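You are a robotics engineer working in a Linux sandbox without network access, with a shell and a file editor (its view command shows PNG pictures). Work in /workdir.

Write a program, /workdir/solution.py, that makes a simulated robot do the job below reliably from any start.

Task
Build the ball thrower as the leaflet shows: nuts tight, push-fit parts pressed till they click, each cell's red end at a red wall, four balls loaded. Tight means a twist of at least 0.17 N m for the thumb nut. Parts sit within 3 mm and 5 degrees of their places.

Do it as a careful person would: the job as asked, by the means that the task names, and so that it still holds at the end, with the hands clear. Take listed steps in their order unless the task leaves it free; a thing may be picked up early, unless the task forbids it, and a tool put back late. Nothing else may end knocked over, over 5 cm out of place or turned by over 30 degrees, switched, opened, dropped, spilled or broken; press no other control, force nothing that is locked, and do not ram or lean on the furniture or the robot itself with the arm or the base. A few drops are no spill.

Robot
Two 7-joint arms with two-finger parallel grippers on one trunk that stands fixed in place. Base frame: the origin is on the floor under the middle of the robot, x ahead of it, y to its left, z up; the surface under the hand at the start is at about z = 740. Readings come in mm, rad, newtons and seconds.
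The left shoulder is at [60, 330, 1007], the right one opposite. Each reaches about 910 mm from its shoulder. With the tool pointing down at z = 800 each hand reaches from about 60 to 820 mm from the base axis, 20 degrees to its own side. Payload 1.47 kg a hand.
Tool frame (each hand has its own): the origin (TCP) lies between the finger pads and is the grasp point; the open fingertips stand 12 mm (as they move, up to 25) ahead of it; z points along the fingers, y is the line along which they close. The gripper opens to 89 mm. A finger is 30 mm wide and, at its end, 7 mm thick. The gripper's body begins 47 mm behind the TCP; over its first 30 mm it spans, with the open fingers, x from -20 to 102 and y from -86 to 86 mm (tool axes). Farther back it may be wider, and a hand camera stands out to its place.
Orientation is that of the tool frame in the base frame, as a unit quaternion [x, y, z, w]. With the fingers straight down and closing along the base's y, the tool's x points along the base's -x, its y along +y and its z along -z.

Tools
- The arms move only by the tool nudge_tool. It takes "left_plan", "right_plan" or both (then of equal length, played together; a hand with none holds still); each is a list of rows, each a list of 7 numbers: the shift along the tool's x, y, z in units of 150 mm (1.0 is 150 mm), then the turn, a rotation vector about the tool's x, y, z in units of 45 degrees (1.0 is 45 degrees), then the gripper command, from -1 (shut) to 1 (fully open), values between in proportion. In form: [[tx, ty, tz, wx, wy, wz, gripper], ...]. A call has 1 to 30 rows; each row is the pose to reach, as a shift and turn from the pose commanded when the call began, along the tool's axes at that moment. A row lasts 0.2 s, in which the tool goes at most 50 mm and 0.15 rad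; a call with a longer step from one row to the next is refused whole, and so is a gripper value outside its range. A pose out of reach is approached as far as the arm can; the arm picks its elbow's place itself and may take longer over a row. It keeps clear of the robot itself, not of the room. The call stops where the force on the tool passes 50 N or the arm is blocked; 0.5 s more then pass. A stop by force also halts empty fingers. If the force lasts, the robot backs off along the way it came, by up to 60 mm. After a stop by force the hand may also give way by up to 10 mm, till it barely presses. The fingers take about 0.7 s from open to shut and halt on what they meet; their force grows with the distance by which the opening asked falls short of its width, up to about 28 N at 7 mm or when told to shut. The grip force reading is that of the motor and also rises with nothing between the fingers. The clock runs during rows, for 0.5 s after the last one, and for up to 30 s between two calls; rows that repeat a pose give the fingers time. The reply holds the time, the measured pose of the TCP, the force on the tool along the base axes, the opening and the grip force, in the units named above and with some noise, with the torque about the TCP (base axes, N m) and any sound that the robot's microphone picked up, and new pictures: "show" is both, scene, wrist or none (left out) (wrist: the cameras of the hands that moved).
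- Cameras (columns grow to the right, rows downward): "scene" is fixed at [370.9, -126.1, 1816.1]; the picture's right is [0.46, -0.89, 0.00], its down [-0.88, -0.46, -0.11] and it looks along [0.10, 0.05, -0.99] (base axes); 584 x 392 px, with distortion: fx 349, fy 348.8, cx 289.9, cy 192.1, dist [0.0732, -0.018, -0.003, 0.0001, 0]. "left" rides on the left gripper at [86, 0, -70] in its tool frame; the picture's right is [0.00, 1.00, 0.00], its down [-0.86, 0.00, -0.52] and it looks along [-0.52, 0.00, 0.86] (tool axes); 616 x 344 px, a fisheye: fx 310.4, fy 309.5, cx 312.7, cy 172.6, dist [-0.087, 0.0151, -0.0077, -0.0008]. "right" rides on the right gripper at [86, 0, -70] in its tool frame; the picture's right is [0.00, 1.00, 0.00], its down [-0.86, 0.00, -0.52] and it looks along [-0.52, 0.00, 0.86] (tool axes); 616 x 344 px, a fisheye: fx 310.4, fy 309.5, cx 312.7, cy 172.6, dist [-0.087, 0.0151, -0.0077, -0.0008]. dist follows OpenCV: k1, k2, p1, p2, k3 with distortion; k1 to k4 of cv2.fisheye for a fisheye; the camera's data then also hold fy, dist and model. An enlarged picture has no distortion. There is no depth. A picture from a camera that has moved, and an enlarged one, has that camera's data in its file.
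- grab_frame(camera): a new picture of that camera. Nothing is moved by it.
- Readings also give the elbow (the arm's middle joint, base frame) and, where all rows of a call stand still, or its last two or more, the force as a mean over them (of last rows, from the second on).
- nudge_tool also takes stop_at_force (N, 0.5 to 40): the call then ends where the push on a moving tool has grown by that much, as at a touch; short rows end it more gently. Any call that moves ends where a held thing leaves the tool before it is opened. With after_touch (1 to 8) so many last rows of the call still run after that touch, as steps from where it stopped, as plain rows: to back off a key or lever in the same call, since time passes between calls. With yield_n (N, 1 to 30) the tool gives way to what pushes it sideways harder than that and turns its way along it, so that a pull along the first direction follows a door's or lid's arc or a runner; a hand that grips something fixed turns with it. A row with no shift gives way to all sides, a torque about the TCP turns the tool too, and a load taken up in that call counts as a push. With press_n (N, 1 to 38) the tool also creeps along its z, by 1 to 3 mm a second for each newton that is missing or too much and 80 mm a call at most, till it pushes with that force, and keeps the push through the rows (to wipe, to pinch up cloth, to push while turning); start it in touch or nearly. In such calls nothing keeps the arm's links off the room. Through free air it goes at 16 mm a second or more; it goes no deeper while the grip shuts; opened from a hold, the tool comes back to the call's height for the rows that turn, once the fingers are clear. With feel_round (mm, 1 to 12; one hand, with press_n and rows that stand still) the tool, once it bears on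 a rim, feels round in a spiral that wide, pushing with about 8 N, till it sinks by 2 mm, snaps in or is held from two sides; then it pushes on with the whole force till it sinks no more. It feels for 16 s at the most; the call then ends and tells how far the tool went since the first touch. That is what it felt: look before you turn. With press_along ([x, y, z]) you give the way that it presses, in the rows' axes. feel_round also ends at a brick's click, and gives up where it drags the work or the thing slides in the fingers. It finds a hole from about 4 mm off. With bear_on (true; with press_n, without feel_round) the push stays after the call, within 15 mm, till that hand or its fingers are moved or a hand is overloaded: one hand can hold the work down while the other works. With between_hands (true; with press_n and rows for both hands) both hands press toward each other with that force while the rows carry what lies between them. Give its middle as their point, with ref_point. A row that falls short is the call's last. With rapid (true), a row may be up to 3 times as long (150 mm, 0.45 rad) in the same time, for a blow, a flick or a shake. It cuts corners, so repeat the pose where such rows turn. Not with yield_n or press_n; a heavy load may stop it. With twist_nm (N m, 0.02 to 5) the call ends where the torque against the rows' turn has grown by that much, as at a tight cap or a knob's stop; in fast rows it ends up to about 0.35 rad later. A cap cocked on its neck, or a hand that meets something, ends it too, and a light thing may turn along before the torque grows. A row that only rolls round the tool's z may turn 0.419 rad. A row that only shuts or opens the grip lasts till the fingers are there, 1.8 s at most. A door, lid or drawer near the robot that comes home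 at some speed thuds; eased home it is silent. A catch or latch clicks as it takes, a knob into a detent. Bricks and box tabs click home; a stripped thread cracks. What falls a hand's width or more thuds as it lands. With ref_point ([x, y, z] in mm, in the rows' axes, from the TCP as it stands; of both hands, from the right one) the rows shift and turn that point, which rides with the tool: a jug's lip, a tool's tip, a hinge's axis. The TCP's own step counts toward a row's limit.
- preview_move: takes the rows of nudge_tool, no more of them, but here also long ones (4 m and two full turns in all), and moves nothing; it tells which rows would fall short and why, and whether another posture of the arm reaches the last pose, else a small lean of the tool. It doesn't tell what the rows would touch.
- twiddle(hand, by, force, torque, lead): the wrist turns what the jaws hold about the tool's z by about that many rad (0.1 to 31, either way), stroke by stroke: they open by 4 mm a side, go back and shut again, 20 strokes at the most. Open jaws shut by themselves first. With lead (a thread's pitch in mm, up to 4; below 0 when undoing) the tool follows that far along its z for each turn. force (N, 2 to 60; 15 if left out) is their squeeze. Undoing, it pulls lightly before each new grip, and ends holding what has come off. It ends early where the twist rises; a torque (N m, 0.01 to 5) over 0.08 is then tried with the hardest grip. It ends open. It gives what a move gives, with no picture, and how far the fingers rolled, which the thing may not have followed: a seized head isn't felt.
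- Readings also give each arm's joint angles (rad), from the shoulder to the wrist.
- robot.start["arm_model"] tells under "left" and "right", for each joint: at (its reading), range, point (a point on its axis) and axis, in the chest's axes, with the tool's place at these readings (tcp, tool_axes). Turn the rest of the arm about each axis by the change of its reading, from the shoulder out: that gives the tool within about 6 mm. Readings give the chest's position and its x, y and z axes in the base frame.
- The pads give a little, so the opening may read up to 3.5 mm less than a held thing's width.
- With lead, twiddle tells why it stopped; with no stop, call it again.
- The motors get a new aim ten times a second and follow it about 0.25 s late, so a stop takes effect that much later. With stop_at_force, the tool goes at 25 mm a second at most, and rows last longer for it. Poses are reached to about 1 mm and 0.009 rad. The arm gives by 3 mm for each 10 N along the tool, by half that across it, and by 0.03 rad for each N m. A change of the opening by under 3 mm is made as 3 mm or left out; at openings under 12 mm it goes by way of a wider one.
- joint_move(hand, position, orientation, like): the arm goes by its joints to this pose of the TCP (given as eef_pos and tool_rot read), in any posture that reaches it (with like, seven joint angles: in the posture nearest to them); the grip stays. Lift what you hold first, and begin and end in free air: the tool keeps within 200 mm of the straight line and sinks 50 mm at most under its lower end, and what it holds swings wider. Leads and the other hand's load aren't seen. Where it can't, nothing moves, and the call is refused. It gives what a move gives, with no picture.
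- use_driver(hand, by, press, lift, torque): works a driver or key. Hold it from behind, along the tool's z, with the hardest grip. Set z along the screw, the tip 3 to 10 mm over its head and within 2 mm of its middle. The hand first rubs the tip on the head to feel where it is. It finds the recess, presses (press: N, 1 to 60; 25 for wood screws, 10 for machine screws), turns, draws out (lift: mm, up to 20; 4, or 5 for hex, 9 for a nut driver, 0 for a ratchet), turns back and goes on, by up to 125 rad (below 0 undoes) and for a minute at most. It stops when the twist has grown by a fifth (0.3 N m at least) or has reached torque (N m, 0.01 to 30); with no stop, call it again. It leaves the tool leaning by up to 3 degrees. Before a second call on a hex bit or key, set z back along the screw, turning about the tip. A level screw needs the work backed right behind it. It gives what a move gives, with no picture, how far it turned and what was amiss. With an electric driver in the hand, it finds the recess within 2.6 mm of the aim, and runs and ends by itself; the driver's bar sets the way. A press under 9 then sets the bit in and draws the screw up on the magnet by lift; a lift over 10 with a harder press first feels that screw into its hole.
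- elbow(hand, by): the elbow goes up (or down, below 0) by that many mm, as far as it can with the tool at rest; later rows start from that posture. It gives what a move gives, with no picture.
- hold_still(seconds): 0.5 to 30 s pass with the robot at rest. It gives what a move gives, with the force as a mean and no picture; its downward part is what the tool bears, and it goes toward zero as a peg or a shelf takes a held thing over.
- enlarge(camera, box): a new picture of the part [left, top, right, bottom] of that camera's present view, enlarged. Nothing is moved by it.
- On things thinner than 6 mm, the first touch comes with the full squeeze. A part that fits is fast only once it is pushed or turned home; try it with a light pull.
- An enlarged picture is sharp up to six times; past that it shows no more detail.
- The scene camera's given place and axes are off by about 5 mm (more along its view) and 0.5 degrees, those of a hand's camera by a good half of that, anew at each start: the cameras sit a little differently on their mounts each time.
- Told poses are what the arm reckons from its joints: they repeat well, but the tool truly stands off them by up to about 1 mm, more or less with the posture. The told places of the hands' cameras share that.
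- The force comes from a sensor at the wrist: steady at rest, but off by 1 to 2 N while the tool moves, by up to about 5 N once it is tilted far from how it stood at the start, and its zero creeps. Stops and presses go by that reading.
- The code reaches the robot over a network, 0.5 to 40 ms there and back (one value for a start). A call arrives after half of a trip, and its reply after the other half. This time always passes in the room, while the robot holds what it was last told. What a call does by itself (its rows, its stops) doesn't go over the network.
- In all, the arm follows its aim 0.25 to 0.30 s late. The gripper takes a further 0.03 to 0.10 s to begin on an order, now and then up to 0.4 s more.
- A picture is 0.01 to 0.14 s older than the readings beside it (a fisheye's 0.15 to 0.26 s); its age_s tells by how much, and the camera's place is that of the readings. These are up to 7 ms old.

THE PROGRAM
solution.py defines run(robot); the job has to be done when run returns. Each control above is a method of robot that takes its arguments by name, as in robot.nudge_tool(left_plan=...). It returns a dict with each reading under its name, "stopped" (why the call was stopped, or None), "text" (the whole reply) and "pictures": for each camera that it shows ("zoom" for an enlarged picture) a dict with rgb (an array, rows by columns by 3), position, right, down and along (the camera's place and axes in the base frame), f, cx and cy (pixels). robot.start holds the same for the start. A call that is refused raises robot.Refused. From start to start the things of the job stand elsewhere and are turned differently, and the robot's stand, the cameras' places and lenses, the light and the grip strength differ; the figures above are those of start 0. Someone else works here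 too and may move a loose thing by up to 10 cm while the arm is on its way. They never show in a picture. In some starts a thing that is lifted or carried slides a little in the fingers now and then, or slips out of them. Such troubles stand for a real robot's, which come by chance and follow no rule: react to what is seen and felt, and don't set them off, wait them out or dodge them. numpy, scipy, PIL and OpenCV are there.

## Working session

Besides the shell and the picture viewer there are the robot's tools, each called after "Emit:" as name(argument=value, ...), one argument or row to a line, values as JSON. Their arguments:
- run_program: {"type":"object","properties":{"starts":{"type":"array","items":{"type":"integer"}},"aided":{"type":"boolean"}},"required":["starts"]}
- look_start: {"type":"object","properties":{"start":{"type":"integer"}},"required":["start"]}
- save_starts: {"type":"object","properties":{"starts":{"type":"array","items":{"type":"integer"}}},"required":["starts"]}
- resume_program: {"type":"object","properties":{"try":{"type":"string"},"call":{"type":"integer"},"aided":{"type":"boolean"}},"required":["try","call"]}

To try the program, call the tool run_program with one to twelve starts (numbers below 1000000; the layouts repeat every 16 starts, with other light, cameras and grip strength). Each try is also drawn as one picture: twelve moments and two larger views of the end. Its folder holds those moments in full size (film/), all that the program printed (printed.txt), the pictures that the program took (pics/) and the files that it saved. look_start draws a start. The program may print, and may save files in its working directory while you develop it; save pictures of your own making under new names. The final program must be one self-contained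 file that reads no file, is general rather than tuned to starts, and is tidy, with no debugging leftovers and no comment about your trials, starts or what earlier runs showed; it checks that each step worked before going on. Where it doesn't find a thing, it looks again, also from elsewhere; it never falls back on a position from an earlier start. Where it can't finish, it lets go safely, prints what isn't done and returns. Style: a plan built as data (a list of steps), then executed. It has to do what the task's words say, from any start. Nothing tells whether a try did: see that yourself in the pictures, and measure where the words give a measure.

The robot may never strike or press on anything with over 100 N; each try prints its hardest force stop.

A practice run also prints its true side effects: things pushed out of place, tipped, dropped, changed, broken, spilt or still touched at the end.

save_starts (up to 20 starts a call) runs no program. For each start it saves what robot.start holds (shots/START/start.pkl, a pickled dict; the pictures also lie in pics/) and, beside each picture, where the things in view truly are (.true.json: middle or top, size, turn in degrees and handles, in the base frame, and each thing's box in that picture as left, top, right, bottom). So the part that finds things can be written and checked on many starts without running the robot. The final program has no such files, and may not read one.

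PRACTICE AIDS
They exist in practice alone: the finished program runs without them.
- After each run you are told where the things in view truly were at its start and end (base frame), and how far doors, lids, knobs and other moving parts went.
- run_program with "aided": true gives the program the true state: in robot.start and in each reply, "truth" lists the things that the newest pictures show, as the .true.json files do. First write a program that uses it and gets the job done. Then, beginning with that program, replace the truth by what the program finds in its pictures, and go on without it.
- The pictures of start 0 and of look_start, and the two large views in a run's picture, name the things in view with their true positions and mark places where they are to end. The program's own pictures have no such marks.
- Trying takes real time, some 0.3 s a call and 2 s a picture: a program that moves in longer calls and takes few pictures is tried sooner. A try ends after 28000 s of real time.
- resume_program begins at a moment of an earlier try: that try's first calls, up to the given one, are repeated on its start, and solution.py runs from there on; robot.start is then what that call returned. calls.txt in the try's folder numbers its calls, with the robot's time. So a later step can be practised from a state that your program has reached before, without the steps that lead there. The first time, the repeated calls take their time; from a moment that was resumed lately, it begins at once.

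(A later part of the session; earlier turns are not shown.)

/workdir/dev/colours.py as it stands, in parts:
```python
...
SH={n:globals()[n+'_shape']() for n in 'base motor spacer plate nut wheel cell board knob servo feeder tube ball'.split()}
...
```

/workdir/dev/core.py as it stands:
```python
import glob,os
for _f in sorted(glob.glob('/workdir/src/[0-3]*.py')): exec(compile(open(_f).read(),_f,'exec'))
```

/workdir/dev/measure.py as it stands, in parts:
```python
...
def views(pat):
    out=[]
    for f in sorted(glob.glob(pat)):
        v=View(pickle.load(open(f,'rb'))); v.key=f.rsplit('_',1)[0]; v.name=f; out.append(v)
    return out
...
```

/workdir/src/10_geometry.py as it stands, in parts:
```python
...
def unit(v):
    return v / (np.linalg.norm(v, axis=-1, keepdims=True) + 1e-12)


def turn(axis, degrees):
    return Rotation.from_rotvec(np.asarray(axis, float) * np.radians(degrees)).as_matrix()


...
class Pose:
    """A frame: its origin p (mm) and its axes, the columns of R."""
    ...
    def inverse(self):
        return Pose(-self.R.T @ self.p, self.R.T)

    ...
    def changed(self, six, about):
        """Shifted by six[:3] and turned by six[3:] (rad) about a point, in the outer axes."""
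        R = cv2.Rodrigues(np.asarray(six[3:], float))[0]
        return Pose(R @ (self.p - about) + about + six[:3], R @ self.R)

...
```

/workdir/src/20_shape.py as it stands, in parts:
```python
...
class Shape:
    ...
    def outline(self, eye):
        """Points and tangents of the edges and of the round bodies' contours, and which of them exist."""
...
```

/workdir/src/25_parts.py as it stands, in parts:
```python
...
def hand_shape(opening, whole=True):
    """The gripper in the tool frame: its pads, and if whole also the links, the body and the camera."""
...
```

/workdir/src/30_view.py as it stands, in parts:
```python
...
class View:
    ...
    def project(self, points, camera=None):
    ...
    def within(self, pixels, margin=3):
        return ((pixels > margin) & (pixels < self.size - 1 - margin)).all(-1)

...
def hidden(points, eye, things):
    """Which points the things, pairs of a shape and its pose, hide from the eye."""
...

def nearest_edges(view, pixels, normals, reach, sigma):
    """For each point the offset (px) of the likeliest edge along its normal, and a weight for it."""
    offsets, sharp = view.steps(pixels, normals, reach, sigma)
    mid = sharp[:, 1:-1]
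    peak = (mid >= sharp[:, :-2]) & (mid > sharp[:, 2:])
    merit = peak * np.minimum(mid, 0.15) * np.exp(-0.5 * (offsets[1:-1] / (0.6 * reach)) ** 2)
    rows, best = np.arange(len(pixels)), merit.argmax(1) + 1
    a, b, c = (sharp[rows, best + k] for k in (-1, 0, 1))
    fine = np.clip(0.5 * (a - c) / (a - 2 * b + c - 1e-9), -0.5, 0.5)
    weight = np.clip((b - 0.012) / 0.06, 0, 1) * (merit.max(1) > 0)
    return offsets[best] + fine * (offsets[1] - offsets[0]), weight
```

```bash
cd /workdir; cat > src/32_fit.py <<'EOF'
def edge_points(view, shape, pose, others):
    """The shape's edge points that the view can see (in the shape's frame), with their tangents."""
    points, tangents, seen = shape.outline(pose.inverse()(view.camera.p))
    seen &= view.within(view.project(pose(points)), 6)
    seen[seen] = ~hidden(pose(points[seen]), view.camera.p, [(shape, pose), *others])
    return points[seen], tangents[seen]


def edge_misses(view, pose, points, tangents, reach):
    """How far (mm) the picture's edges lie off these points, with weights, pixels and normals (in 1/px a mm)."""
    world = pose(points)
    pixels, scale = view.project(world), view.scale(world.mean(0))
    normals = unit(view.project(pose(points + 0.1 * tangents)) - pixels)[:, ::-1] * [1, -1]
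    span = max(reach * scale, 1.5)
    offsets, weights = nearest_edges(view, pixels, normals, span, max(0.7, span / 5))
    return offsets / scale, weights / (1 + (offsets / (0.3 * span)) ** 2) ** 2, pixels, normals / scale


def fit(view, shape, guess, spread, others=(), reach=3.0, axes=np.eye(3), start=None):
    """Fits a shape's edges to a picture. spread: the guess's likely error along (mm) and about (degrees) the axes.

    Returns the pose and the share of the edges that the picture bears out.
    """
    spread = np.r_[spread[:3], np.radians(spread[3:])]
    both, about = np.kron(np.eye(2), axes), guess(shape.middle)
    state = np.zeros(6)
    if start is not None:
        state = both.T @ np.r_[start(shape.middle) - about, Rotation.from_matrix(start.R @ guess.R.T).as_rotvec()]
    pose, weights = guess.changed(both @ state, about), np.zeros(1)
    reaches = np.repeat(np.geomspace(reach, 0.45, max(2, int(np.log(reach / 0.45) / 0.4) + 2)), 2)
    for i, reach in enumerate(reaches):
        if i % 2 == 0:
            points, tangents = edge_points(view, shape, pose, others)
            if len(points) < 12:
                return pose, 0.0
        misses, weights, pixels, normals = edge_misses(view, pose, points, tangents, reach)
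        slopes = np.stack([((view.project(guess.changed(both @ (state + nudge), about)(points)) - pixels) * normals).sum(1)
                           for nudge in np.diag(spread * 0.01)], 1) / 0.01
        trust = weights / (0.08 * reach) ** 2 * min(1.0, 40 / (weights.sum() + 1e-9))
        state += spread * np.linalg.solve(slopes.T @ (slopes * trust[:, None]) + np.eye(6),
                                          slopes.T @ (trust * misses) - state / spread)
        pose = guess.changed(both @ state, about)
    return pose, float(weights.mean())


EOF
cd dev; cat > t1.py <<'EOF'
from colours import *
import time
np.set_printoptions(precision=2,suppress=True,linewidth=200)
L=open('/workdir/runs/008_start0/printed.txt').read().split('\n')[1:]
O=Pose((513.66,-47.26,748),turn(Z,-88.33)); hs=hand_shape(88.8,False)
t=time.time()
for v,l in zip(views('/workdir/runs/008_start0/t*_z.pkl'),L):
    p,q=fit(v,SH['base'],O,[3,3,3,.5,.5,2],reach=3)
    print(l.split()[0].ljust(6),l[l.index('['):l.index(']')+1],v.told.p,'base seen at',p.p,np.degrees(Rotation.from_matrix(p.R@O.R.T).as_rotvec()),round(q,2))
print(time.time()-t)
EOF
python3 t1.py
```

```text
hold   [500.2, -47.0, 899.9] [500.   39.  969.8] base seen at [512.05 -46.77 748.27] [-0.11  0.29 -0.2 ] 0.29
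hold   [500.2, -47.0, 900.0] [500.   38.9 969.8] base seen at [511.87 -46.67 748.59] [-0.01  0.21 -0.09] 0.37
zero   [500.2, -47.0, 900.0] [500.   38.9 969.8] base seen at [511.89 -46.7  748.55] [-0.02  0.22 -0.1 ] 0.36
zero   [500.2, -47.0, 900.0] [500.1  38.9 969.8] base seen at [511.88 -46.52 748.84] [ 0.08  0.16 -0.04] 0.51
zero   [500.2, -47.0, 900.0] [500.   38.9 969.8] base seen at [511.92 -46.74 748.47] [-0.04  0.21 -0.11] 0.35
x0.3   [499.7, -46.2, 900.1] [499.7  39.9 970.1] base seen at [512.11 -46.57 749.22] [ 0.07  0.1  -0.05] 0.5
x0.3   [499.8, -46.3, 900.1] [499.8  39.7 970.1] base seen at [512.11 -46.71 749.2 ] [ 0.08  0.11 -0.06] 0.52
x0.3   [499.8, -46.3, 900.1] [499.8  39.7 970.1] base seen at [512.11 -46.72 749.19] [ 0.07  0.11 -0.06] 0.51
x0.3   [499.8, -46.3, 900.1] [499.8  39.7 970.1] base seen at [512.12 -46.72 749.19] [ 0.07  0.11 -0.06] 0.52
x-0.3  [499.8, -46.3, 900.1] [499.8  39.7 970.1] base seen at [512.11 -46.72 749.2 ] [ 0.07  0.1  -0.06] 0.52
x-0.3  [499.8, -46.3, 900.1] [499.8  39.7 970.1] base seen at [512.11 -46.72 749.2 ] [ 0.07  0.1  -0.06] 0.52
x-0.3  [499.8, -46.3, 900.1] [499.8  39.7 970.1] base seen at [512.12 -46.72 749.21] [ 0.07  0.1  -0.06] 0.51
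x-0.3  [499.8, -46.3, 900.1] [499.8  39.7 970.1] base seen at [512.11 -46.72 749.2 ] [ 0.07  0.1  -0.06] 0.52
x1     [499.8, -46.3, 900.1] [499.8  39.7 970.1] base seen at [512.12 -46.72 749.2 ] [ 0.07  0.1  -0.06] 0.51
x-1    [499.8, -46.3, 900.1] [499.8  39.7 970.1] base seen at [512.12 -46.72 749.2 ] [ 0.07  0.11 -0.06] 0.51
x5     [499.7, -41.8, 899.7] [499.8  44.1 969.8] base seen at [512.26 -46.54 749.21] [ 0.1   0.11 -0.01] 0.51
x-5    [499.7, -46.8, 900.3] [499.7  39.2 970.2] base seen at [511.83 -46.69 748.98] [ 0.05  0.23 -0.09] 0.44
x30    [499.6, -16.4, 900.1] [499.6  69.4 970.2] base seen at [512.44 -47.07 747.09] [ 0.25  0.46 -0.35] 0.16
x-30   [499.5, -46.9, 900.0] [499.7  38.9 970.1] base seen at [512.28 -47.66 748.98] [-0.03  0.11 -0.11] 0.52
y0.3   [499.3, -46.8, 900.0] [499.6  39.1 970. ] base seen at [512.03 -46.69 749.06] [ 0.09  0.12 -0.03] 0.51
y0.3   [499.4, -46.8, 900.0] [499.6  39.1 970. ] base seen at [512.03 -46.69 749.09] [ 0.09  0.11 -0.03] 0.51
y0.3   [500.8, -47.1, 899.9] [501.1  38.6 970. ] base seen at [512.19 -46.65 749.23] [ 0.07  0.1  -0.03] 0.5
y0.3   [500.8, -47.1, 900.0] [501.1  38.5 970.1] base seen at [512.13 -46.91 749.18] [ 0.07  0.12 -0.04] 0.51
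y-0.3  [500.8, -47.1, 900.0] [501.1  38.6 970.1] base seen at [512.12 -46.81 749.18] [ 0.07  0.12 -0.04] 0.51
y-0.3  [500.8, -47.1, 900.0] [501.1  38.5 970.1] base seen at [512.12 -46.92 749.18] [ 0.06  0.12 -0.04] 0.51
y-0.3  [499.6, -46.7, 900.0] [499.6  39.4 970.1] base seen at [512.01 -46.55 749.05] [ 0.07  0.14 -0.05] 0.51
y-0.3  [499.6, -46.7, 900.0] [499.6  39.4 970.1] base seen at [512.03 -46.46 749.19] [ 0.08  0.12 -0.04] 0.51
y1     [500.9, -47.1, 899.9] [501.   38.8 970. ] base seen at [512.08 -46.31 749.16] [ 0.1   0.12 -0.03] 0.5
y-1    [499.7, -46.6, 899.9] [499.6  39.3 970.1] base seen at [511.93 -46.71 749.02] [ 0.07  0.17 -0.06] 0.51
y5     [504.3, -46.5, 899.9] [504.4  39.3 969.8] base seen at [512.18 -46.7  748.97] [ 0.08  0.1  -0.07] 0.5
y-5    [499.5, -46.7, 900.1] [499.7  39.  970.1] base seen at [512.   -46.9  748.89] [ 0.06  0.16 -0.07] 0.51
y30    [530.1, -46.8, 899.9] [530.2  39.1 969.9] base seen at [512.9  -46.99 748.73] [ 0.08 -0.04 -0.07] 0.54
y-30   [499.3, -47.2, 900.5] [499.3  38.6 970.3] base seen at [512.31 -47.01 748.63] [ 0.29  0.77 -0.56] 0.2
z5     [499.6, -47.0, 895.2] [499.5  38.7 965.3] base seen at [511.84 -46.88 749.27] [ 0.07  0.14 -0.05] 0.5
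z5     [499.5, -47.0, 890.1] [500.   38.8 960.1] base seen at [512.3  -46.59 749.  ] [ 0.1   0.09 -0.02] 0.5
z5     [499.8, -46.7, 885.3] [499.9  39.1 955.1] base seen at [512.06 -46.55 749.12] [ 0.09  0.08 -0.03] 0.5
z-15   [499.8, -47.2, 899.9] [499.9  38.7 970.1] base seen at [511.98 -46.68 748.91] [ 0.07  0.16 -0.04] 0.52
2.9158146381378174
```

```bash
cd /workdir; python3 - <<'EOF'
s=open('src/30_view.py').read()
a=s.index("def nearest_edges")
open('dev/old_edges.py','w').write(s[a:])
s=s[:a]
open('src/30_view.py','w').write(s)
open('dev/core.py','a').write("exec(open('/workdir/dev/old_edges.py').read())\n")
EOF
cat > src/32_fit.py <<'EOF'
def edge_points(view, shape, pose, others, most=700):
    """The shape's edge points that the view can see (in the shape's frame), with their tangents."""
    points, tangents, seen = shape.outline(pose.inverse()(view.camera.p))
    index = np.flatnonzero(seen & view.within(view.project(pose(points)), 6))
    index = index[::len(index) // (2 * most) + 1]
    index = index[~hidden(pose(points[index]), view.camera.p, [(shape, pose), *others])]
    return points[index], tangents[index]


def edges_across(view, pixels, normals, scale, reach, keep):
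    """The sharpest edges within reach along each normal: their offsets (mm) and how plain they are (0 to 1)."""
    offsets, sharp = view.steps(pixels, normals, reach * scale, float(np.clip(0.2 * scale, 0.7, 2.0)))
    a, b, c = sharp[:, :-2], sharp[:, 1:-1], sharp[:, 2:]
    height = np.where((b >= a) & (b > c), b, 0)
    place = offsets[1:-1] + np.clip(0.5 * (a - c) / (a - 2 * b + c - 1e-9), -0.5, 0.5) * (offsets[1] - offsets[0])
    best = np.argsort(-height, 1)[:, :keep]
    height = np.take_along_axis(height, best, 1)
    plain = 0.7 * np.clip((height - 0.012) / 0.03, 0, 1) + 0.3 * np.clip((height - 0.04) / 0.1, 0, 1)
    return np.take_along_axis(place, best, 1) / scale, plain


def best_state(slopes, places, plain, state, reach):
    """Searches for the state (in units of the spread) that lays the most model edges on picture edges."""
    chance = np.random.default_rng(0)
    grid = np.arange(-reach - 1, reach + 1.01, 0.08)
    rows, tried = np.arange(len(slopes)), state[None]
    for blur, stride, children in ((0.9, 0.5 * reach, 1500), (0.8, 0.8, 40), (0.6, 0.6, 40), (0.45, 0.4, 40),
                                   (0.3, 0.25, 40), (0.25, 0.15, 40)):
        table = (plain[..., None] * np.exp(-0.5 * ((grid - places[..., None]) / blur) ** 2)).max(1)
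        table[:, [0, -1]] = 0
        shape = np.linalg.cholesky(np.linalg.inv(np.eye(6) + 2 * slopes.T @ slopes / (len(slopes) * stride ** 2)))
        steps = chance.standard_normal((children, len(tried), 6)) @ shape.T
        tried = np.vstack([tried, (tried + steps).reshape(-1, 6)])
        index = np.clip(((tried - state) @ slopes.T - grid[0]) / 0.08 + 0.5, 0, len(grid) - 1).astype(int)
        merit = table[rows, index].mean(1) - 0.006 * (tried ** 2).sum(1)
        tried = tried[np.argsort(-merit)[:16]]
    return tried[0]


def fit(view, shape, guess, spread, others=(), reach=4.0, axes=np.eye(3), start=None):
    """Fits a shape's edges to a picture. spread: the guess's likely error along (mm) and about (degrees) the axes.

    Returns the pose and the share of the edges that the picture bears out.
    """
    spread = np.r_[spread[:3], np.radians(spread[3:])]
    both, about = np.kron(np.eye(2), axes), guess(shape.middle)
    state, weights = np.zeros(6), np.zeros(1)
    if start is not None:
        state = both.T @ np.r_[start(shape.middle) - about, Rotation.from_matrix(start.R @ guess.R.T).as_rotvec()] / spread

    def posed(state):
        return guess.changed(both @ (state * spread), about)

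    for wide in (reach, 0, 0) if reach < 2.5 else (reach, 1.5, 0, 0):
        pose = posed(state)
        points, tangents = edge_points(view, shape, pose, others, 250 if wide else 700)
        if len(points) < 12:
            return pose, 0.0
        pixels, scale = view.project(pose(points)), view.scale(pose(points).mean(0))
        normals = unit(view.project(pose(points + 0.1 * tangents)) - pixels)[:, ::-1] * [1, -1]
        slopes = np.stack([((view.project(posed(state + nudge)(points)) - pixels) * normals).sum(1)
                           for nudge in 0.01 * np.eye(6)], 1) / (0.01 * scale)
        places, plain = edges_across(view, pixels, normals, scale, wide + 1, 6 if wide else 3)
        if wide:
            state = best_state(slopes, places, plain, state, wide)
            continue
        first, blur = state, max(0.17, 0.6 / scale)
        for _ in range(5):
            misses = places - (slopes @ (state - first))[:, None]
            merit = plain / (1 + (misses / blur) ** 2) ** 2
            weights, misses = merit.max(1), misses[np.arange(len(misses)), merit.argmax(1)]
            trust = weights / (0.25 * blur) ** 2 * min(1.0, 40 / (weights.sum() + 1e-9))
            state = state + np.linalg.solve(slopes.T @ (slopes * trust[:, None]) + np.eye(6),
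                                            slopes.T @ (trust * misses) - state)
    return posed(state), float(weights.mean())


EOF
cd dev; python3 t1.py | cut -c1-7,30-
```

```text
hold   [500.   39.  969.8] base seen at [511.77 -46.43 748.88] [ 0.1   0.13 -0.04] 0.57
hold   [500.   38.9 969.8] base seen at [511.78 -46.52 748.86] [ 0.09  0.13 -0.03] 0.57
zero   [500.   38.9 969.8] base seen at [511.78 -46.53 748.86] [ 0.09  0.14 -0.04] 0.57
zero   [500.1  38.9 969.8] base seen at [511.87 -46.51 748.85] [ 0.09  0.13 -0.03] 0.57
zero   [500.   38.9 969.8] base seen at [511.78 -46.52 748.86] [ 0.1   0.14 -0.03] 0.57
x0.3   [499.7  39.9 970.1] base seen at [512.12 -46.58 749.22] [ 0.06  0.1  -0.04] 0.57
x0.3   [499.8  39.7 970.1] base seen at [512.11 -46.72 749.2 ] [ 0.07  0.11 -0.05] 0.58
x0.3   [499.8  39.7 970.1] base seen at [512.12 -46.72 749.19] [ 0.07  0.11 -0.05] 0.57
x0.3   [499.8  39.7 970.1] base seen at [512.12 -46.72 749.19] [ 0.07  0.1  -0.05] 0.57
x-0.3  [499.8  39.7 970.1] base seen at [512.12 -46.72 749.19] [ 0.07  0.11 -0.05] 0.58
x-0.3  [499.8  39.7 970.1] base seen at [512.12 -46.73 749.2 ] [ 0.07  0.1  -0.05] 0.58
x-0.3  [499.8  39.7 970.1] base seen at [512.12 -46.72 749.2 ] [ 0.07  0.11 -0.05] 0.57
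x-0.3  [499.8  39.7 970.1] base seen at [512.12 -46.73 749.2 ] [ 0.07  0.1  -0.05] 0.58
x1     [499.8  39.7 970.1] base seen at [512.12 -46.73 749.19] [ 0.07  0.1  -0.05] 0.58
x-1    [499.8  39.7 970.1] base seen at [512.12 -46.72 749.19] [ 0.07  0.11 -0.05] 0.57
x5     [499.8  44.1 969.8] base seen at [512.26 -46.55 749.2 ] [ 0.09  0.12 -0.  ] 0.58
x-5    [499.7  39.2 970.2] base seen at [511.8  -46.64 749.06] [ 0.09  0.17 -0.08] 0.58
x30    [499.6  69.4 970.2] base seen at [511.12 -44.72 749.06] [0.17 0.14 0.15] 0.57
x-30   [499.7  38.9 970.1] base seen at [512.28 -47.66 748.98] [-0.04  0.11 -0.11] 0.59
y0.3   [499.6  39.1 970. ] base seen at [512.04 -46.69 749.05] [ 0.09  0.12 -0.02] 0.57
y0.3   [499.6  39.1 970. ] base seen at [512.03 -46.69 749.08] [ 0.09  0.11 -0.03] 0.58
y0.3   [501.1  38.6 970. ] base seen at [512.19 -46.64 749.23] [ 0.07  0.1  -0.03] 0.56
y0.3   [501.1  38.5 970.1] base seen at [512.13 -46.91 749.16] [ 0.06  0.12 -0.04] 0.57
y-0.3  [501.1  38.6 970.1] base seen at [512.12 -46.82 749.17] [ 0.06  0.11 -0.04] 0.57
y-0.3  [501.1  38.5 970.1] base seen at [512.12 -46.93 749.16] [ 0.06  0.12 -0.04] 0.57
y-0.3  [499.6  39.4 970.1] base seen at [512.01 -46.54 749.05] [ 0.07  0.13 -0.05] 0.57
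y-0.3  [499.6  39.4 970.1] base seen at [512.03 -46.47 749.18] [ 0.07  0.11 -0.04] 0.57
y1     [501.   38.8 970. ] base seen at [512.07 -46.31 749.16] [ 0.1   0.11 -0.03] 0.55
y-1    [499.6  39.3 970.1] base seen at [511.93 -46.71 749.01] [ 0.08  0.17 -0.06] 0.57
y5     [504.4  39.3 969.8] base seen at [512.18 -46.7  748.97] [ 0.07  0.1  -0.06] 0.56
y-5    [499.7  39.  970.1] base seen at [512.   -46.9  748.89] [ 0.06  0.16 -0.06] 0.57
y30    [530.2  39.1 969.9] base seen at [512.9  -46.99 748.72] [ 0.07 -0.04 -0.07] 0.61
y-30   [499.3  38.6 970.3] base seen at [511.33 -46.36 748.85] [0.04 0.26 0.04] 0.56
z5     [499.5  38.7 965.3] base seen at [511.83 -46.88 749.28] [ 0.08  0.13 -0.05] 0.57
z5     [500.   38.8 960.1] base seen at [512.3  -46.6  748.99] [ 0.09  0.09 -0.02] 0.56
z5     [499.9  39.1 955.1] base seen at [512.05 -46.55 749.11] [ 0.09  0.08 -0.02] 0.55
z-15   [499.9  38.7 970.1] base seen at [511.98 -46.68 748.9 ] [ 0.06  0.16 -0.04] 0.58
1.39574
```

```bash
cd /workdir && ls -la . src dev runs shots | head -120 && wc -l src/*.py dev/*.py
```

```text
.:
total 36
drwxr-xr-x  8 agent agent 4096 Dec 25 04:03 .
drwxr-xr-x 22 root  root  4096 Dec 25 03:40 ..
drwxr-xr-x  2 agent agent 4096 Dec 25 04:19 dev
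drwxr-xr-x  2 agent agent 4096 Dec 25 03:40 pics
drwxr-xr-x  9 agent agent 4096 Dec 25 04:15 runs
drwxr-xr-x 18 agent agent 4096 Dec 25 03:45 shots
-rw-r--r--  1 agent agent 4036 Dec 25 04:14 solution.py
drwxr-xr-x  2 agent agent 4096 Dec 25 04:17 src
drwxr-xr-x  3 agent agent 4096 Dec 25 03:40 start0

dev:
total 132
drwxr-xr-x 2 agent agent 4096 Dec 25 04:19 .
drwxr-xr-x 8 agent agent 4096 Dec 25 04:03 ..
-rw-r--r-- 1 agent agent 1844 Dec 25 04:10 D_ball.pk
-rw-r--r-- 1 agent agent 3667 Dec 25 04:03 D_base.pk
-rw-r--r-- 1 agent agent 3551 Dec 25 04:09 D_base2.pk
-rw-r--r-- 1 agent agent 2217 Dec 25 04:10 D_board.pk
-rw-r--r-- 1 agent agent 1902 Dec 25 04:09 D_cell.pk
-rw-r--r-- 1 agent agent 3727 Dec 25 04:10 D_feeder.pk
-rw-r--r-- 1 agent agent 1808 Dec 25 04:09 D_knob.pk
-rw-r--r-- 1 agent agent 2037 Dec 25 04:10 D_motor.pk
-rw-r--r-- 1 agent agent 1891 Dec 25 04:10 D_nut.pk
-rw-r--r-- 1 agent agent 1653 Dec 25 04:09 D_plate.pk
-rw-r--r-- 1 agent agent 2095 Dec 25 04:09 D_servo.pk
-rw-r--r-- 1 agent agent 1914 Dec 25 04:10 D_spacer.pk
-rw-r--r-- 1 agent agent 1964 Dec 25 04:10 D_tube.pk
-rw-r--r-- 1 agent agent 1654 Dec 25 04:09 D_wheel.pk
-rw-r--r-- 1 agent agent 2859 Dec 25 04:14 colours.py
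-rw-r--r-- 1 agent agent  158 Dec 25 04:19 core.py
-rw-r--r-- 1 agent agent  216 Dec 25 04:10 he_l.pk
-rw-r--r-- 1 agent agent  954 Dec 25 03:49 leaf.py
-rw-r--r-- 1 agent agent 2969 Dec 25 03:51 lib0.py
-rw-r--r-- 1 agent agent  921 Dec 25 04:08 loc.py
-rw-r--r-- 1 agent agent 2032 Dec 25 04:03 m_base.py
-rw-r--r-- 1 agent agent  484 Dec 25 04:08 m_base2.py
-rw-r--r-- 1 agent agent 4900 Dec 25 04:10 m_parts.py
-rw-r--r-- 1 agent agent 4106 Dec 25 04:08 measure.py
-rw-r--r-- 1 agent agent  725 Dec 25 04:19 old_edges.py
-rw-r--r-- 1 agent agent 1304 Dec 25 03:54 ortho.py
-rw-r--r-- 1 agent agent  543 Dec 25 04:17 t1.py
-rw-r--r-- 1 agent agent 1839 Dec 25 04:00 tri.py
-rw-r--r-- 1 agent agent 1191 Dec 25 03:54 viz.py

runs:
total 36
drwxr-xr-x 9 agent agent 4096 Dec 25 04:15 .
drwxr-xr-x 8 agent agent 4096 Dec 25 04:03 ..
drwxr-xr-x 4 agent agent 4096 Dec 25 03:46 002_start0
drwxr-xr-x 4 agent agent 4096 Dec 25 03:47 003_start0
drwxr-xr-x 4 agent agent 4096 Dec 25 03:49 004_start0
drwxr-xr-x 4 agent agent 4096 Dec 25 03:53 005_start0
drwxr-xr-x 4 agent agent 4096 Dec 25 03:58 006_start0
drwxr-xr-x 4 agent agent 4096 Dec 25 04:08 007_start0
drwxr-xr-x 4 agent agent 4096 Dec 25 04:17 008_start0

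shots:
total 72
drwxr-xr-x 18 agent agent 4096 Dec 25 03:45 .
drwxr-xr-x  8 agent agent 4096 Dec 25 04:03 ..
drwxr-xr-x  3 agent agent 4096 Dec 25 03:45 0
drwxr-xr-x  3 agent agent 4096 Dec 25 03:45 1
drwxr-xr-x  3 agent agent 4096 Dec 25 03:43 10
drwxr-xr-x  3 agent agent 4096 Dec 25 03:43 11
drwxr-xr-x  3 agent agent 4096 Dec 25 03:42 12
drwxr-xr-x  3 agent agent 4096 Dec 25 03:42 13
drwxr-xr-x  3 agent agent 4096 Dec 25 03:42 14
drwxr-xr-x  3 agent agent 4096 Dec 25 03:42 15
drwxr-xr-x  3 agent agent 4096 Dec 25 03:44 2
drwxr-xr-x  3 agent agent 4096 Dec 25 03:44 3
drwxr-xr-x  3 agent agent 4096 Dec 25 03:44 4
drwxr-xr-x  3 agent agent 4096 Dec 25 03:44 5
drwxr-xr-x  3 agent agent 4096 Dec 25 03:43 6
drwxr-xr-x  3 agent agent 4096 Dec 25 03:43 7
drwxr-xr-x  3 agent agent 4096 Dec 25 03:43 8
drwxr-xr-x  3 agent agent 4096 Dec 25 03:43 9

src:
total 44
drwxr-xr-x 2 agent agent 4096 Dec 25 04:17 .
drwxr-xr-x 8 agent agent 4096 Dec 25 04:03 ..
-rw-r--r-- 1 agent agent  188 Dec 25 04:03 00_head.py
-rw-r--r-- 1 agent agent 1866 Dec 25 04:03 10_geometry.py
-rw-r--r-- 1 agent agent 7988 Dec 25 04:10 20_shape.py
-rw-r--r-- 1 agent agent 5553 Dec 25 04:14 25_parts.py
-rw-r--r-- 1 agent agent 3143 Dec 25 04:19 30_view.py
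-rw-r--r-- 1 agent agent 4471 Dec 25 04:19 32_fit.py
    9 src/00_head.py
   58 src/10_geometry.py
  149 src/20_shape.py
  121 src/25_parts.py
   65 src/30_view.py
   77 src/32_fit.py
   37 dev/colours.py
    3 dev/core.py
   18 dev/leaf.py
   56 dev/lib0.py
   12 dev/loc.py
   26 dev/m_base.py
    9 dev/m_base2.py
   72 dev/m_parts.py
   72 dev/measure.py
   13 dev/old_edges.py
   22 dev/ortho.py
   10 dev/t1.py
   21 dev/tri.py
   22 dev/viz.py
  872 total
```

```bash
cd /workdir && cat src/00_head.py src/10_geometry.py src/20_shape.py src/25_parts.py
```

```text
"""Builds the ball thrower as its leaflet shows."""
import itertools
from dataclasses import dataclass, field

import cv2
import numpy as np
from scipy.spatial.transform import Rotation


# ---------------------------------------------------------------- geometry

X, Y, Z = np.eye(3)


def unit(v):
    return v / (np.linalg.norm(v, axis=-1, keepdims=True) + 1e-12)


def turn(axis, degrees):
    return Rotation.from_rotvec(np.asarray(axis, float) * np.radians(degrees)).as_matrix()


def angle_between(a, b):
    return float(np.degrees(np.arccos(np.clip(unit(a) @ unit(b), -1, 1))))


def wrap(degrees, period=360.0):
    return (degrees + period / 2) % period - period / 2


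class Pose:
    """A frame: its origin p (mm) and its axes, the columns of R."""

    def __init__(self, p=(0, 0, 0), R=np.eye(3)):
        self.p, self.R = np.array(p, float), np.array(R, float)

    def __mul__(self, other):
        return Pose(self(other.p), self.R @ other.R)

    def __call__(self, points):
        return np.asarray(points, float) @ self.R.T + self.p

    def inverse(self):
        return Pose(-self.R.T @ self.p, self.R.T)

    def shifted(self, by):
        return Pose(self.p + by, self.R)

    def changed(self, six, about):
        """Shifted by six[:3] and turned by six[3:] (rad) about a point, in the outer axes."""
        R = cv2.Rodrigues(np.asarray(six[3:], float))[0]
        return Pose(R @ (self.p - about) + about + six[:3], R @ self.R)

    def blend(self, other, share):
        spin = Rotation.from_matrix(self.R.T @ other.R).as_rotvec()
        return Pose(self.p + share * (other.p - self.p), self.R @ Rotation.from_rotvec(share * spin).as_matrix())

    def gap(self, other):
        """The distance (mm) and the angle (degrees) to another frame."""
        cosine = (np.trace(self.R.T @ other.R) - 1) / 2
        return float(np.linalg.norm(self.p - other.p)), float(np.degrees(np.arccos(np.clip(cosine, -1, 1))))

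    @property
    def heading(self):
        return float(np.degrees(np.arctan2(self.R[1, 0], self.R[0, 0])))


# ---------------------------------------------------------------- shapes

class Shape:
    """A part as boxes and turned bodies: its edges, its coloured skin and the room that it fills."""

    def __init__(self, step=2.0):
        self.step = step
        self.edges, self.skin, self.cones, self.boxes, self.tubes, self.balls = [], [], [], [], [], []

    def count(self, length, least=1):
        return max(least, int(length / self.step + 0.4137))

    def line(self, a, b):
        a, b = np.array(a, float), np.array(b, float)
        n = self.count(np.linalg.norm(b - a))
        points = a + np.outer((np.arange(n) + 0.5) / n, b - a)
        self.edges.append(np.hstack([points, np.tile(unit(b - a), (n, 1))]))
        return self

    def rectangle(self, x0, x1, y0, y1, z):
        corners = [(x0, y0, z), (x1, y0, z), (x1, y1, z), (x0, y1, z)]
        for a, b in zip(corners, corners[1:] + corners[:1]):
            self.line(a, b)
        return self

    def spokes(self, radius):
        n = self.count(2 * np.pi * radius, 12)
        a = (np.arange(n) + 0.5) * 2 * np.pi / n
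        return np.stack([np.cos(a), np.sin(a), 0 * a], 1)

    def circle(self, radius, z, at=(0, 0)):
        out = self.spokes(radius)
        self.edges.append(np.hstack([out * radius + [*at, z], np.cross(Z, out)]))
        return self

    def cover(self, points, normals, colour):
        self.skin.append((points, np.broadcast_to(normals, points.shape), colour))

    def box(self, x0, x1, y0, y1, z0, z1, colour, edges="tsb"):
        """edges: which of the top, side and bottom edges can be seen."""
        low, high = np.array([x0, y0, z0], float), np.array([x1, y1, z1], float)
        if "t" in edges:
            self.rectangle(x0, x1, y0, y1, z1)
        if "b" in edges:
            self.rectangle(x0, x1, y0, y1, z0)
        if "s" in edges:
            for x, y in itertools.product((x0, x1), (y0, y1)):
                self.line((x, y, z0), (x, y, z1))
        ticks = []
        for a, b in zip(low, high):
            n = self.count(b - a)
            ticks.append(a + (b - a) * (np.arange(n) + 0.5) / n)
        for axis, (sign, level) in itertools.product(range(3), ((-1, low), (1, high))):
            face = [[level[i]] if i == axis else ticks[i] for i in range(3)]
            self.cover(np.stack(np.meshgrid(*face), -1).reshape(-1, 3), sign * np.eye(3)[axis], colour)
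        self.boxes.append((low, high))
        return self

    def pocket(self, x0, x1, y0, y1, z0, z1, wall, colour):
        """Four walls round a hollow."""
        self.box(x0, x0 + wall, y0, y1, z0, z1, colour, "").box(x1 - wall, x1, y0, y1, z0, z1, colour, "")
        self.box(x0, x1, y0, y0 + wall, z0, z1, colour, "").box(x0, x1, y1 - wall, y1, z0, z1, colour, "")
        for x, y in itertools.product((x0, x1), (y0, y1)):
            self.line((x, y, z0), (x, y, z1))
        return self.rectangle(x0, x1, y0, y1, z0).rectangle(x0, x1, y0, y1, z1)

    def lathe(self, outline, colour, at=(0, 0), bore=0.0, rims=None, clear=False):
        """A turned body. outline: (radius, z) from the bottom up; rims: which of its corners show as edges."""
        outline, centre = np.array(outline, float), np.array([*at, 0.0])
        for i in range(len(outline)) if rims is None else rims:
            self.circle(*outline[i], at)
        path = np.vstack([(bore, outline[0, 1]), outline, (bore, outline[-1, 1])])
        for a, b in zip(path, path[1:]):
            n = self.count(np.linalg.norm(b - a))
            nr, nz = unit(np.array([b[1] - a[1], a[0] - b[0]]))
            for radius, z in a + np.outer((np.arange(n) + 0.5) / n, b - a):
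                out = self.spokes(radius)
                self.cover(centre + out * radius + z * Z, out * nr + nz * Z, colour)
                if b[1] - a[1] > 1.6:
                    self.cones.append((*at, z, radius, (b[0] - a[0]) / (b[1] - a[1])))
        for a, b in zip(outline, outline[1:]):
            cuts = np.linspace(a, b, int(abs(b[0] - a[0]) / 1.5) + 2)
            for (r0, z0), (r1, z1) in zip(cuts, cuts[1:]):
                self.tubes.append((*at, z0, z1, min(r0, r1), bore, clear))
        return self

    def sphere(self, radius, colour):
        a = np.linspace(0.1, np.pi - 0.1, 13)
        self.lathe(np.stack([radius * np.sin(a), -radius * np.cos(a)], 1), colour, rims=())
        self.cones = []
        self.balls.append(radius)
        return self

    def done(self):
        self.edges = np.vstack(self.edges) if self.edges else np.zeros((0, 6))
        self.cones = np.array(self.cones).reshape(-1, 5)
        self.points = np.vstack([s[0] for s in self.skin])
        self.normals = np.vstack([s[1] for s in self.skin])
        self.colours = np.concatenate([np.full(len(s[0]), s[2]) for s in self.skin])
        self.boxes, self.tubes = np.array(self.boxes).reshape(-1, 2, 3), np.array(self.tubes).reshape(-1, 7)
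        self.low, self.high = self.points.min(0), self.points.max(0)
        self.middle, self.radius = (self.low + self.high) / 2, np.linalg.norm(self.high - self.low) / 2
        return self

    def distance(self, points):
        """How far each of the points (in the shape's frame) is from the solid; below 0 inside it."""
        q = points[:, None]
        x, y, z0, z1, radius, bore, _ = self.tubes.T
        r = np.hypot(q[..., 0] - x, q[..., 1] - y)
        off_tubes = np.stack([np.maximum(r - radius, np.where(bore > 0, bore - r, -radius)),
                              np.maximum(z0 - q[..., 2], q[..., 2] - z1)], -1)
        off_boxes = np.maximum(self.boxes[:, 0] - q, q - self.boxes[:, 1])
        return np.hstack([np.linalg.norm(np.maximum(off, 0), axis=-1) + np.minimum(off.max(-1), 0)
                          for off in (off_tubes, off_boxes)]).min(1)

    def hides(self, points, eye, play=0.15):
        """Which of the points (in the shape's frame) it hides from the eye."""
        q, way = points[:, None], (eye - points)[:, None] + 1e-9
        a, b = (self.boxes[:, 0] + play - q) / way, (self.boxes[:, 1] - play - q) / way
        gone = (np.maximum(np.minimum(a, b).max(-1), 0) < np.minimum(np.maximum(a, b).min(-1), 1)).any(1)
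        x, y, z0, z1, radius, bore, clear = self.tubes.T
        a, b = (z0 + play / 3 - q[..., 2]) / way[..., 2], (z1 - play / 3 - q[..., 2]) / way[..., 2]
        first, last = np.maximum(np.minimum(a, b), 0), np.minimum(np.maximum(a, b), 1)
        dx, dy, wx, wy = q[..., 0] - x, q[..., 1] - y, way[..., 0], way[..., 1]
        closest = np.clip(-(dx * wx + dy * wy) / (wx * wx + wy * wy), first, last)
        least, r0, r1 = (np.hypot(dx + t * wx, dy + t * wy) for t in (closest, first, last))
        return gone | ((first < last) & (least < radius - play) & (np.maximum(r0, r1) > bore + play) & (clear == 0)).any(1)

    def outline(self, eye):
        """Points and tangents of the edges and of the round bodies' contours, and which of them exist."""
        found, real = [self.edges], [np.ones(len(self.edges), bool)]
        x, y, z, radius, slope = self.cones.T
        cosine = (radius + slope * (eye[2] - z)) / (np.hypot(eye[0] - x, eye[1] - y) + 1e-6)
        for side in (-1, 1):
            a = np.arctan2(eye[1] - y, eye[0] - x) + side * np.arccos(np.clip(cosine, -1, 1))
            out = np.stack([np.cos(a), np.sin(a), 0 * a], 1)
            found.append(np.hstack([self.cones[:, :3] + out * radius[:, None], unit(out * slope[:, None] + Z)]))
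            real.append(abs(cosine) < 0.98)
        for radius in self.balls:
            far, way = np.linalg.norm(eye), unit(eye)
            across = unit(np.cross(way, [0.6, 0.8, 0.0]))
            out = self.spokes(radius) @ np.array([across, np.cross(way, across), way])
            ring = way * radius ** 2 / far + out * radius * np.sqrt(1 - (radius / far) ** 2)
            found.append(np.hstack([ring, np.cross(way, out)]))
            real.append(np.ones(len(out), bool))
        found = np.vstack(found)
        return found[:, :3], found[:, 3:], np.concatenate(real)


# ---------------------------------------------------------------- the kit's shapes (mm)
# Each has its origin under its middle. The base's x runs along the clamp plate, its y to the back.

ANY, WOOD, GREY, DARK, WHITE, RED, ORANGE, YELLOW, LIME, TEAL, BLUE, MAT = range(12)
DECK = 18.0


def base_shape():
    s = Shape(2.5).box(-119.3, 119.3, -84.5, 84.5, 3, DECK, WOOD, "t")
    for side in (-1, 1):
        cup = (side * 47.5, -50)
        s.lathe([(16, DECK), (16, 29.2)], GREY, cup, bore=12.6).circle(13.7, 29.2, cup).circle(12.6, DECK, cup)
        s.lathe([(2.9, DECK), (2.9, 63.9), (2, 65.1)], ANY, (side * 96, -50), rims=(2,))
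    s.pocket(-18.45, 18.45, -12.45, 24.45, DECK, 26.55, 3.2, GREY).rectangle(-15.25, 15.25, -9.25, 21.25, DECK)
    s.pocket(-14.25, 14.25, 52.5, 70.55, DECK, 51.5, 2.5, GREY).rectangle(-12.7, 12.7, 54, 69, 51.5)
    s.box(57.3, 98.7, 48.2, 54.2, DECK, 23.85, DARK).box(54.85, 101.15, 21.8, 27.8, DECK, 23.85, DARK)
    for y in (16, 56):
        s.box(-114, -42, y - 12, y + 12, DECK, 19.55, DARK, "tb")
        s.box(-114.1, -111.2, y - 9, y + 9, 19.55, 36.8, DARK, "ts").box(-44.7, -41.9, y - 9, y + 9, 19.55, 36.8, RED, "ts")
        for x, (a, b) in itertools.product((-102, -54), ((-12, -9.6), (9.6, 12))):
            s.box(x - 3, x + 3, y + a, y + b, 19.55, 30.8, DARK, "ts")
    return s.done()


def motor_shape():
    s = Shape(1.5).lathe([(12, 0), (12, 4.6)], DARK).lathe([(12, 4.6), (12, 29.9), (11.2, 30.6)], ANY, rims=(1, 2))
    s.lathe([(5.45, 30.6), (5.45, 49), (4.2, 50)], YELLOW, rims=(0, 1))
    return s.lathe([(4, 50), (4, 65.2), (2.8, 66.3)], YELLOW, rims=(1, 2)).done()


def spacer_shape():
    return Shape(1.2).lathe([(7.4, 0), (7.4, 30.9)], DARK, bore=3.3).circle(4.5, 30.9).circle(4.5, 0).done()


def plate_shape():
    s = Shape(2.5).box(-109, 109, -21, 21, 0.3, 4.7, WHITE)
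    for side, z in itertools.product((-1, 1), (0.3, 4.7)):
        s.circle(6.8, z, (side * 47.5, 0)).circle(3.8, z, (side * 96, 0))
    return s.done()


def nut_shape():
    s = Shape(1.2).lathe([(7.5, 0), (7.5, 4.4)], ANY, bore=3.2, rims=(0,))
    return s.lathe([(12.35, 4.4), (12.35, 14.4)], RED, bore=3.2).circle(3.3, 14.4).done()


def wheel_shape():
    s = Shape(2).lathe([(25.8, 0), (28, 2.7), (28, 18.9), (25.8, 21.6)], DARK, bore=20.8, rims=(1, 2, 3))
    s.lathe([(20.8, 0), (20.8, 21.6)], YELLOW, bore=4.2)
    return s.circle(19.35, 21.6).circle(8, 21.8).circle(5.45, 21.8).done()


def cell_shape():
    """Its z runs along it, from its middle to the red end."""
    s = Shape(1.5).lathe([(9.15, -32.1), (9.15, 21)], TEAL).lathe([(9.15, 21), (9.15, 31.55)], RED, rims=(1,))
    return s.circle(5.05, -32.3).done()


def board_shape():
    s = Shape(1.5).box(-23, 23, -15, 15, 8.2, 9.6, RED)
    s.box(-19.1, 19.1, 11.8, 14.5, 0, 8.2, DARK, "sb").box(-21.55, 21.55, -14.5, -11.8, 0, 8.2, DARK, "sb")
    s.box(-22, -8, -14, 14, 9.6, 21.6, DARK).box(3.55, 16.45, -6.45, 6.45, 9.6, 17.6, ANY)
    return s.lathe([(3, 17.6), (3, 29.4), (2, 30.4)], ANY, (10, 0), rims=(1, 2)).done()


def knob_shape():
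    return Shape(1.2).lathe([(9.55, 0), (9.55, 15.9), (8.4, 17)], WHITE).done()


def servo_shape():
    s = Shape(1.2).box(-11.5, 11.5, -6, 6, 0, 22, BLUE)
    s.box(-16, -11.5, -6, 6, 16, 17.8, BLUE).box(11.5, 16, -6, 6, 16, 17.8, BLUE)
    s.lathe([(5.8, 22), (5.8, 26.2)], BLUE, (-5.5, 0)).lathe([(3.5, 26.2), (3.5, 30.7)], WHITE, (-5.5, 0))
    return s.box(-2.5, 18.5, -2.5, 2.5, 29.2, 30.6, WHITE, "t").done()


def feeder_shape():
    s = Shape(2.5).box(-14.9, 14.9, -14.9, 14.9, 0, 35.9, ORANGE, "sb").box(-24.7, 24.7, -27.7, 24.55, 35.9, 38.4, ORANGE)
    s.box(-24.7, -21.3, -17.7, 24.55, 38.4, 82.1, ORANGE, "ts").box(21.3, 24.7, -17.7, 24.55, 38.4, 82.1, ORANGE, "ts")
    s.box(-21.3, 21.3, 21.5, 24.55, 38.4, 49.5, ORANGE, "t").box(-21.3, 21.3, 21.5, 24.55, 63.1, 82.1, ORANGE, "tb")
    s.lathe([(26.65, 82.1), (26.65, 88)], ORANGE, bore=21, rims=(0,))
    return s.lathe([(26.65, 88), (26.65, 98)], ORANGE, bore=23.6, rims=(1,)).circle(25.1, 98).circle(23.6, 88).done()


def tube_shape():
    s = Shape(2.5).lathe([(23.3, 0), (23.3, 98)], ANY, bore=21.3, rims=(0,), clear=True)
    return s.lathe([(24.15, 98), (28.6, 117.9)], BLUE, bore=21.3).circle(21.2, 98).done()


def ball_shape():
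    """Its origin is its middle."""
    return Shape(2).sphere(19.85, LIME).done()


def finger_reach(opening):
    """How far the fingertips stand ahead of the TCP at that opening."""
    return np.sqrt(55 ** 2 - (opening / 2 - 8.9) ** 2) - 30


def hand_shape(opening, whole=True):
    """The gripper in the tool frame: its pads, and if whole also the links, the body and the camera."""
    s, tip, half = Shape(3 if whole else 1.2), finger_reach(opening), opening / 2
    knee = 86 - 0.36 * (89 - opening)
    for side in (-1, 1):
        def piece(width, y0, y1, z0, z1, edges=""):
            s.box(-width, width, *sorted((side * y0, side * y1)), z0, z1, DARK, edges)

        piece(15, half, half + 7, tip - 37, tip, "st")
        piece(8, half + 7, half + 13.5, tip - 37, tip - 8)
        piece(13, half + 3, half + 18, tip - 60, tip - 37)
        if whole:
            piece(10, half + 18, half + 27, tip - 70, tip - 47)
            piece(10, half + 27, half + 37, tip - 75, tip - 55)
            piece(8, 40, knee, tip - 90, tip - 62)
    if whole:
        s.step = 6
        s.box(-21, 31, -51, 51, -80, -45, WHITE, "").box(-55, 38, -51, 51, -160, -78, WHITE, "")
        s.box(73, 111, -16, 16, -100, -61, DARK, "").box(38, 80, -7, 7, -125, -88, DARK, "")
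    return s.done()
```

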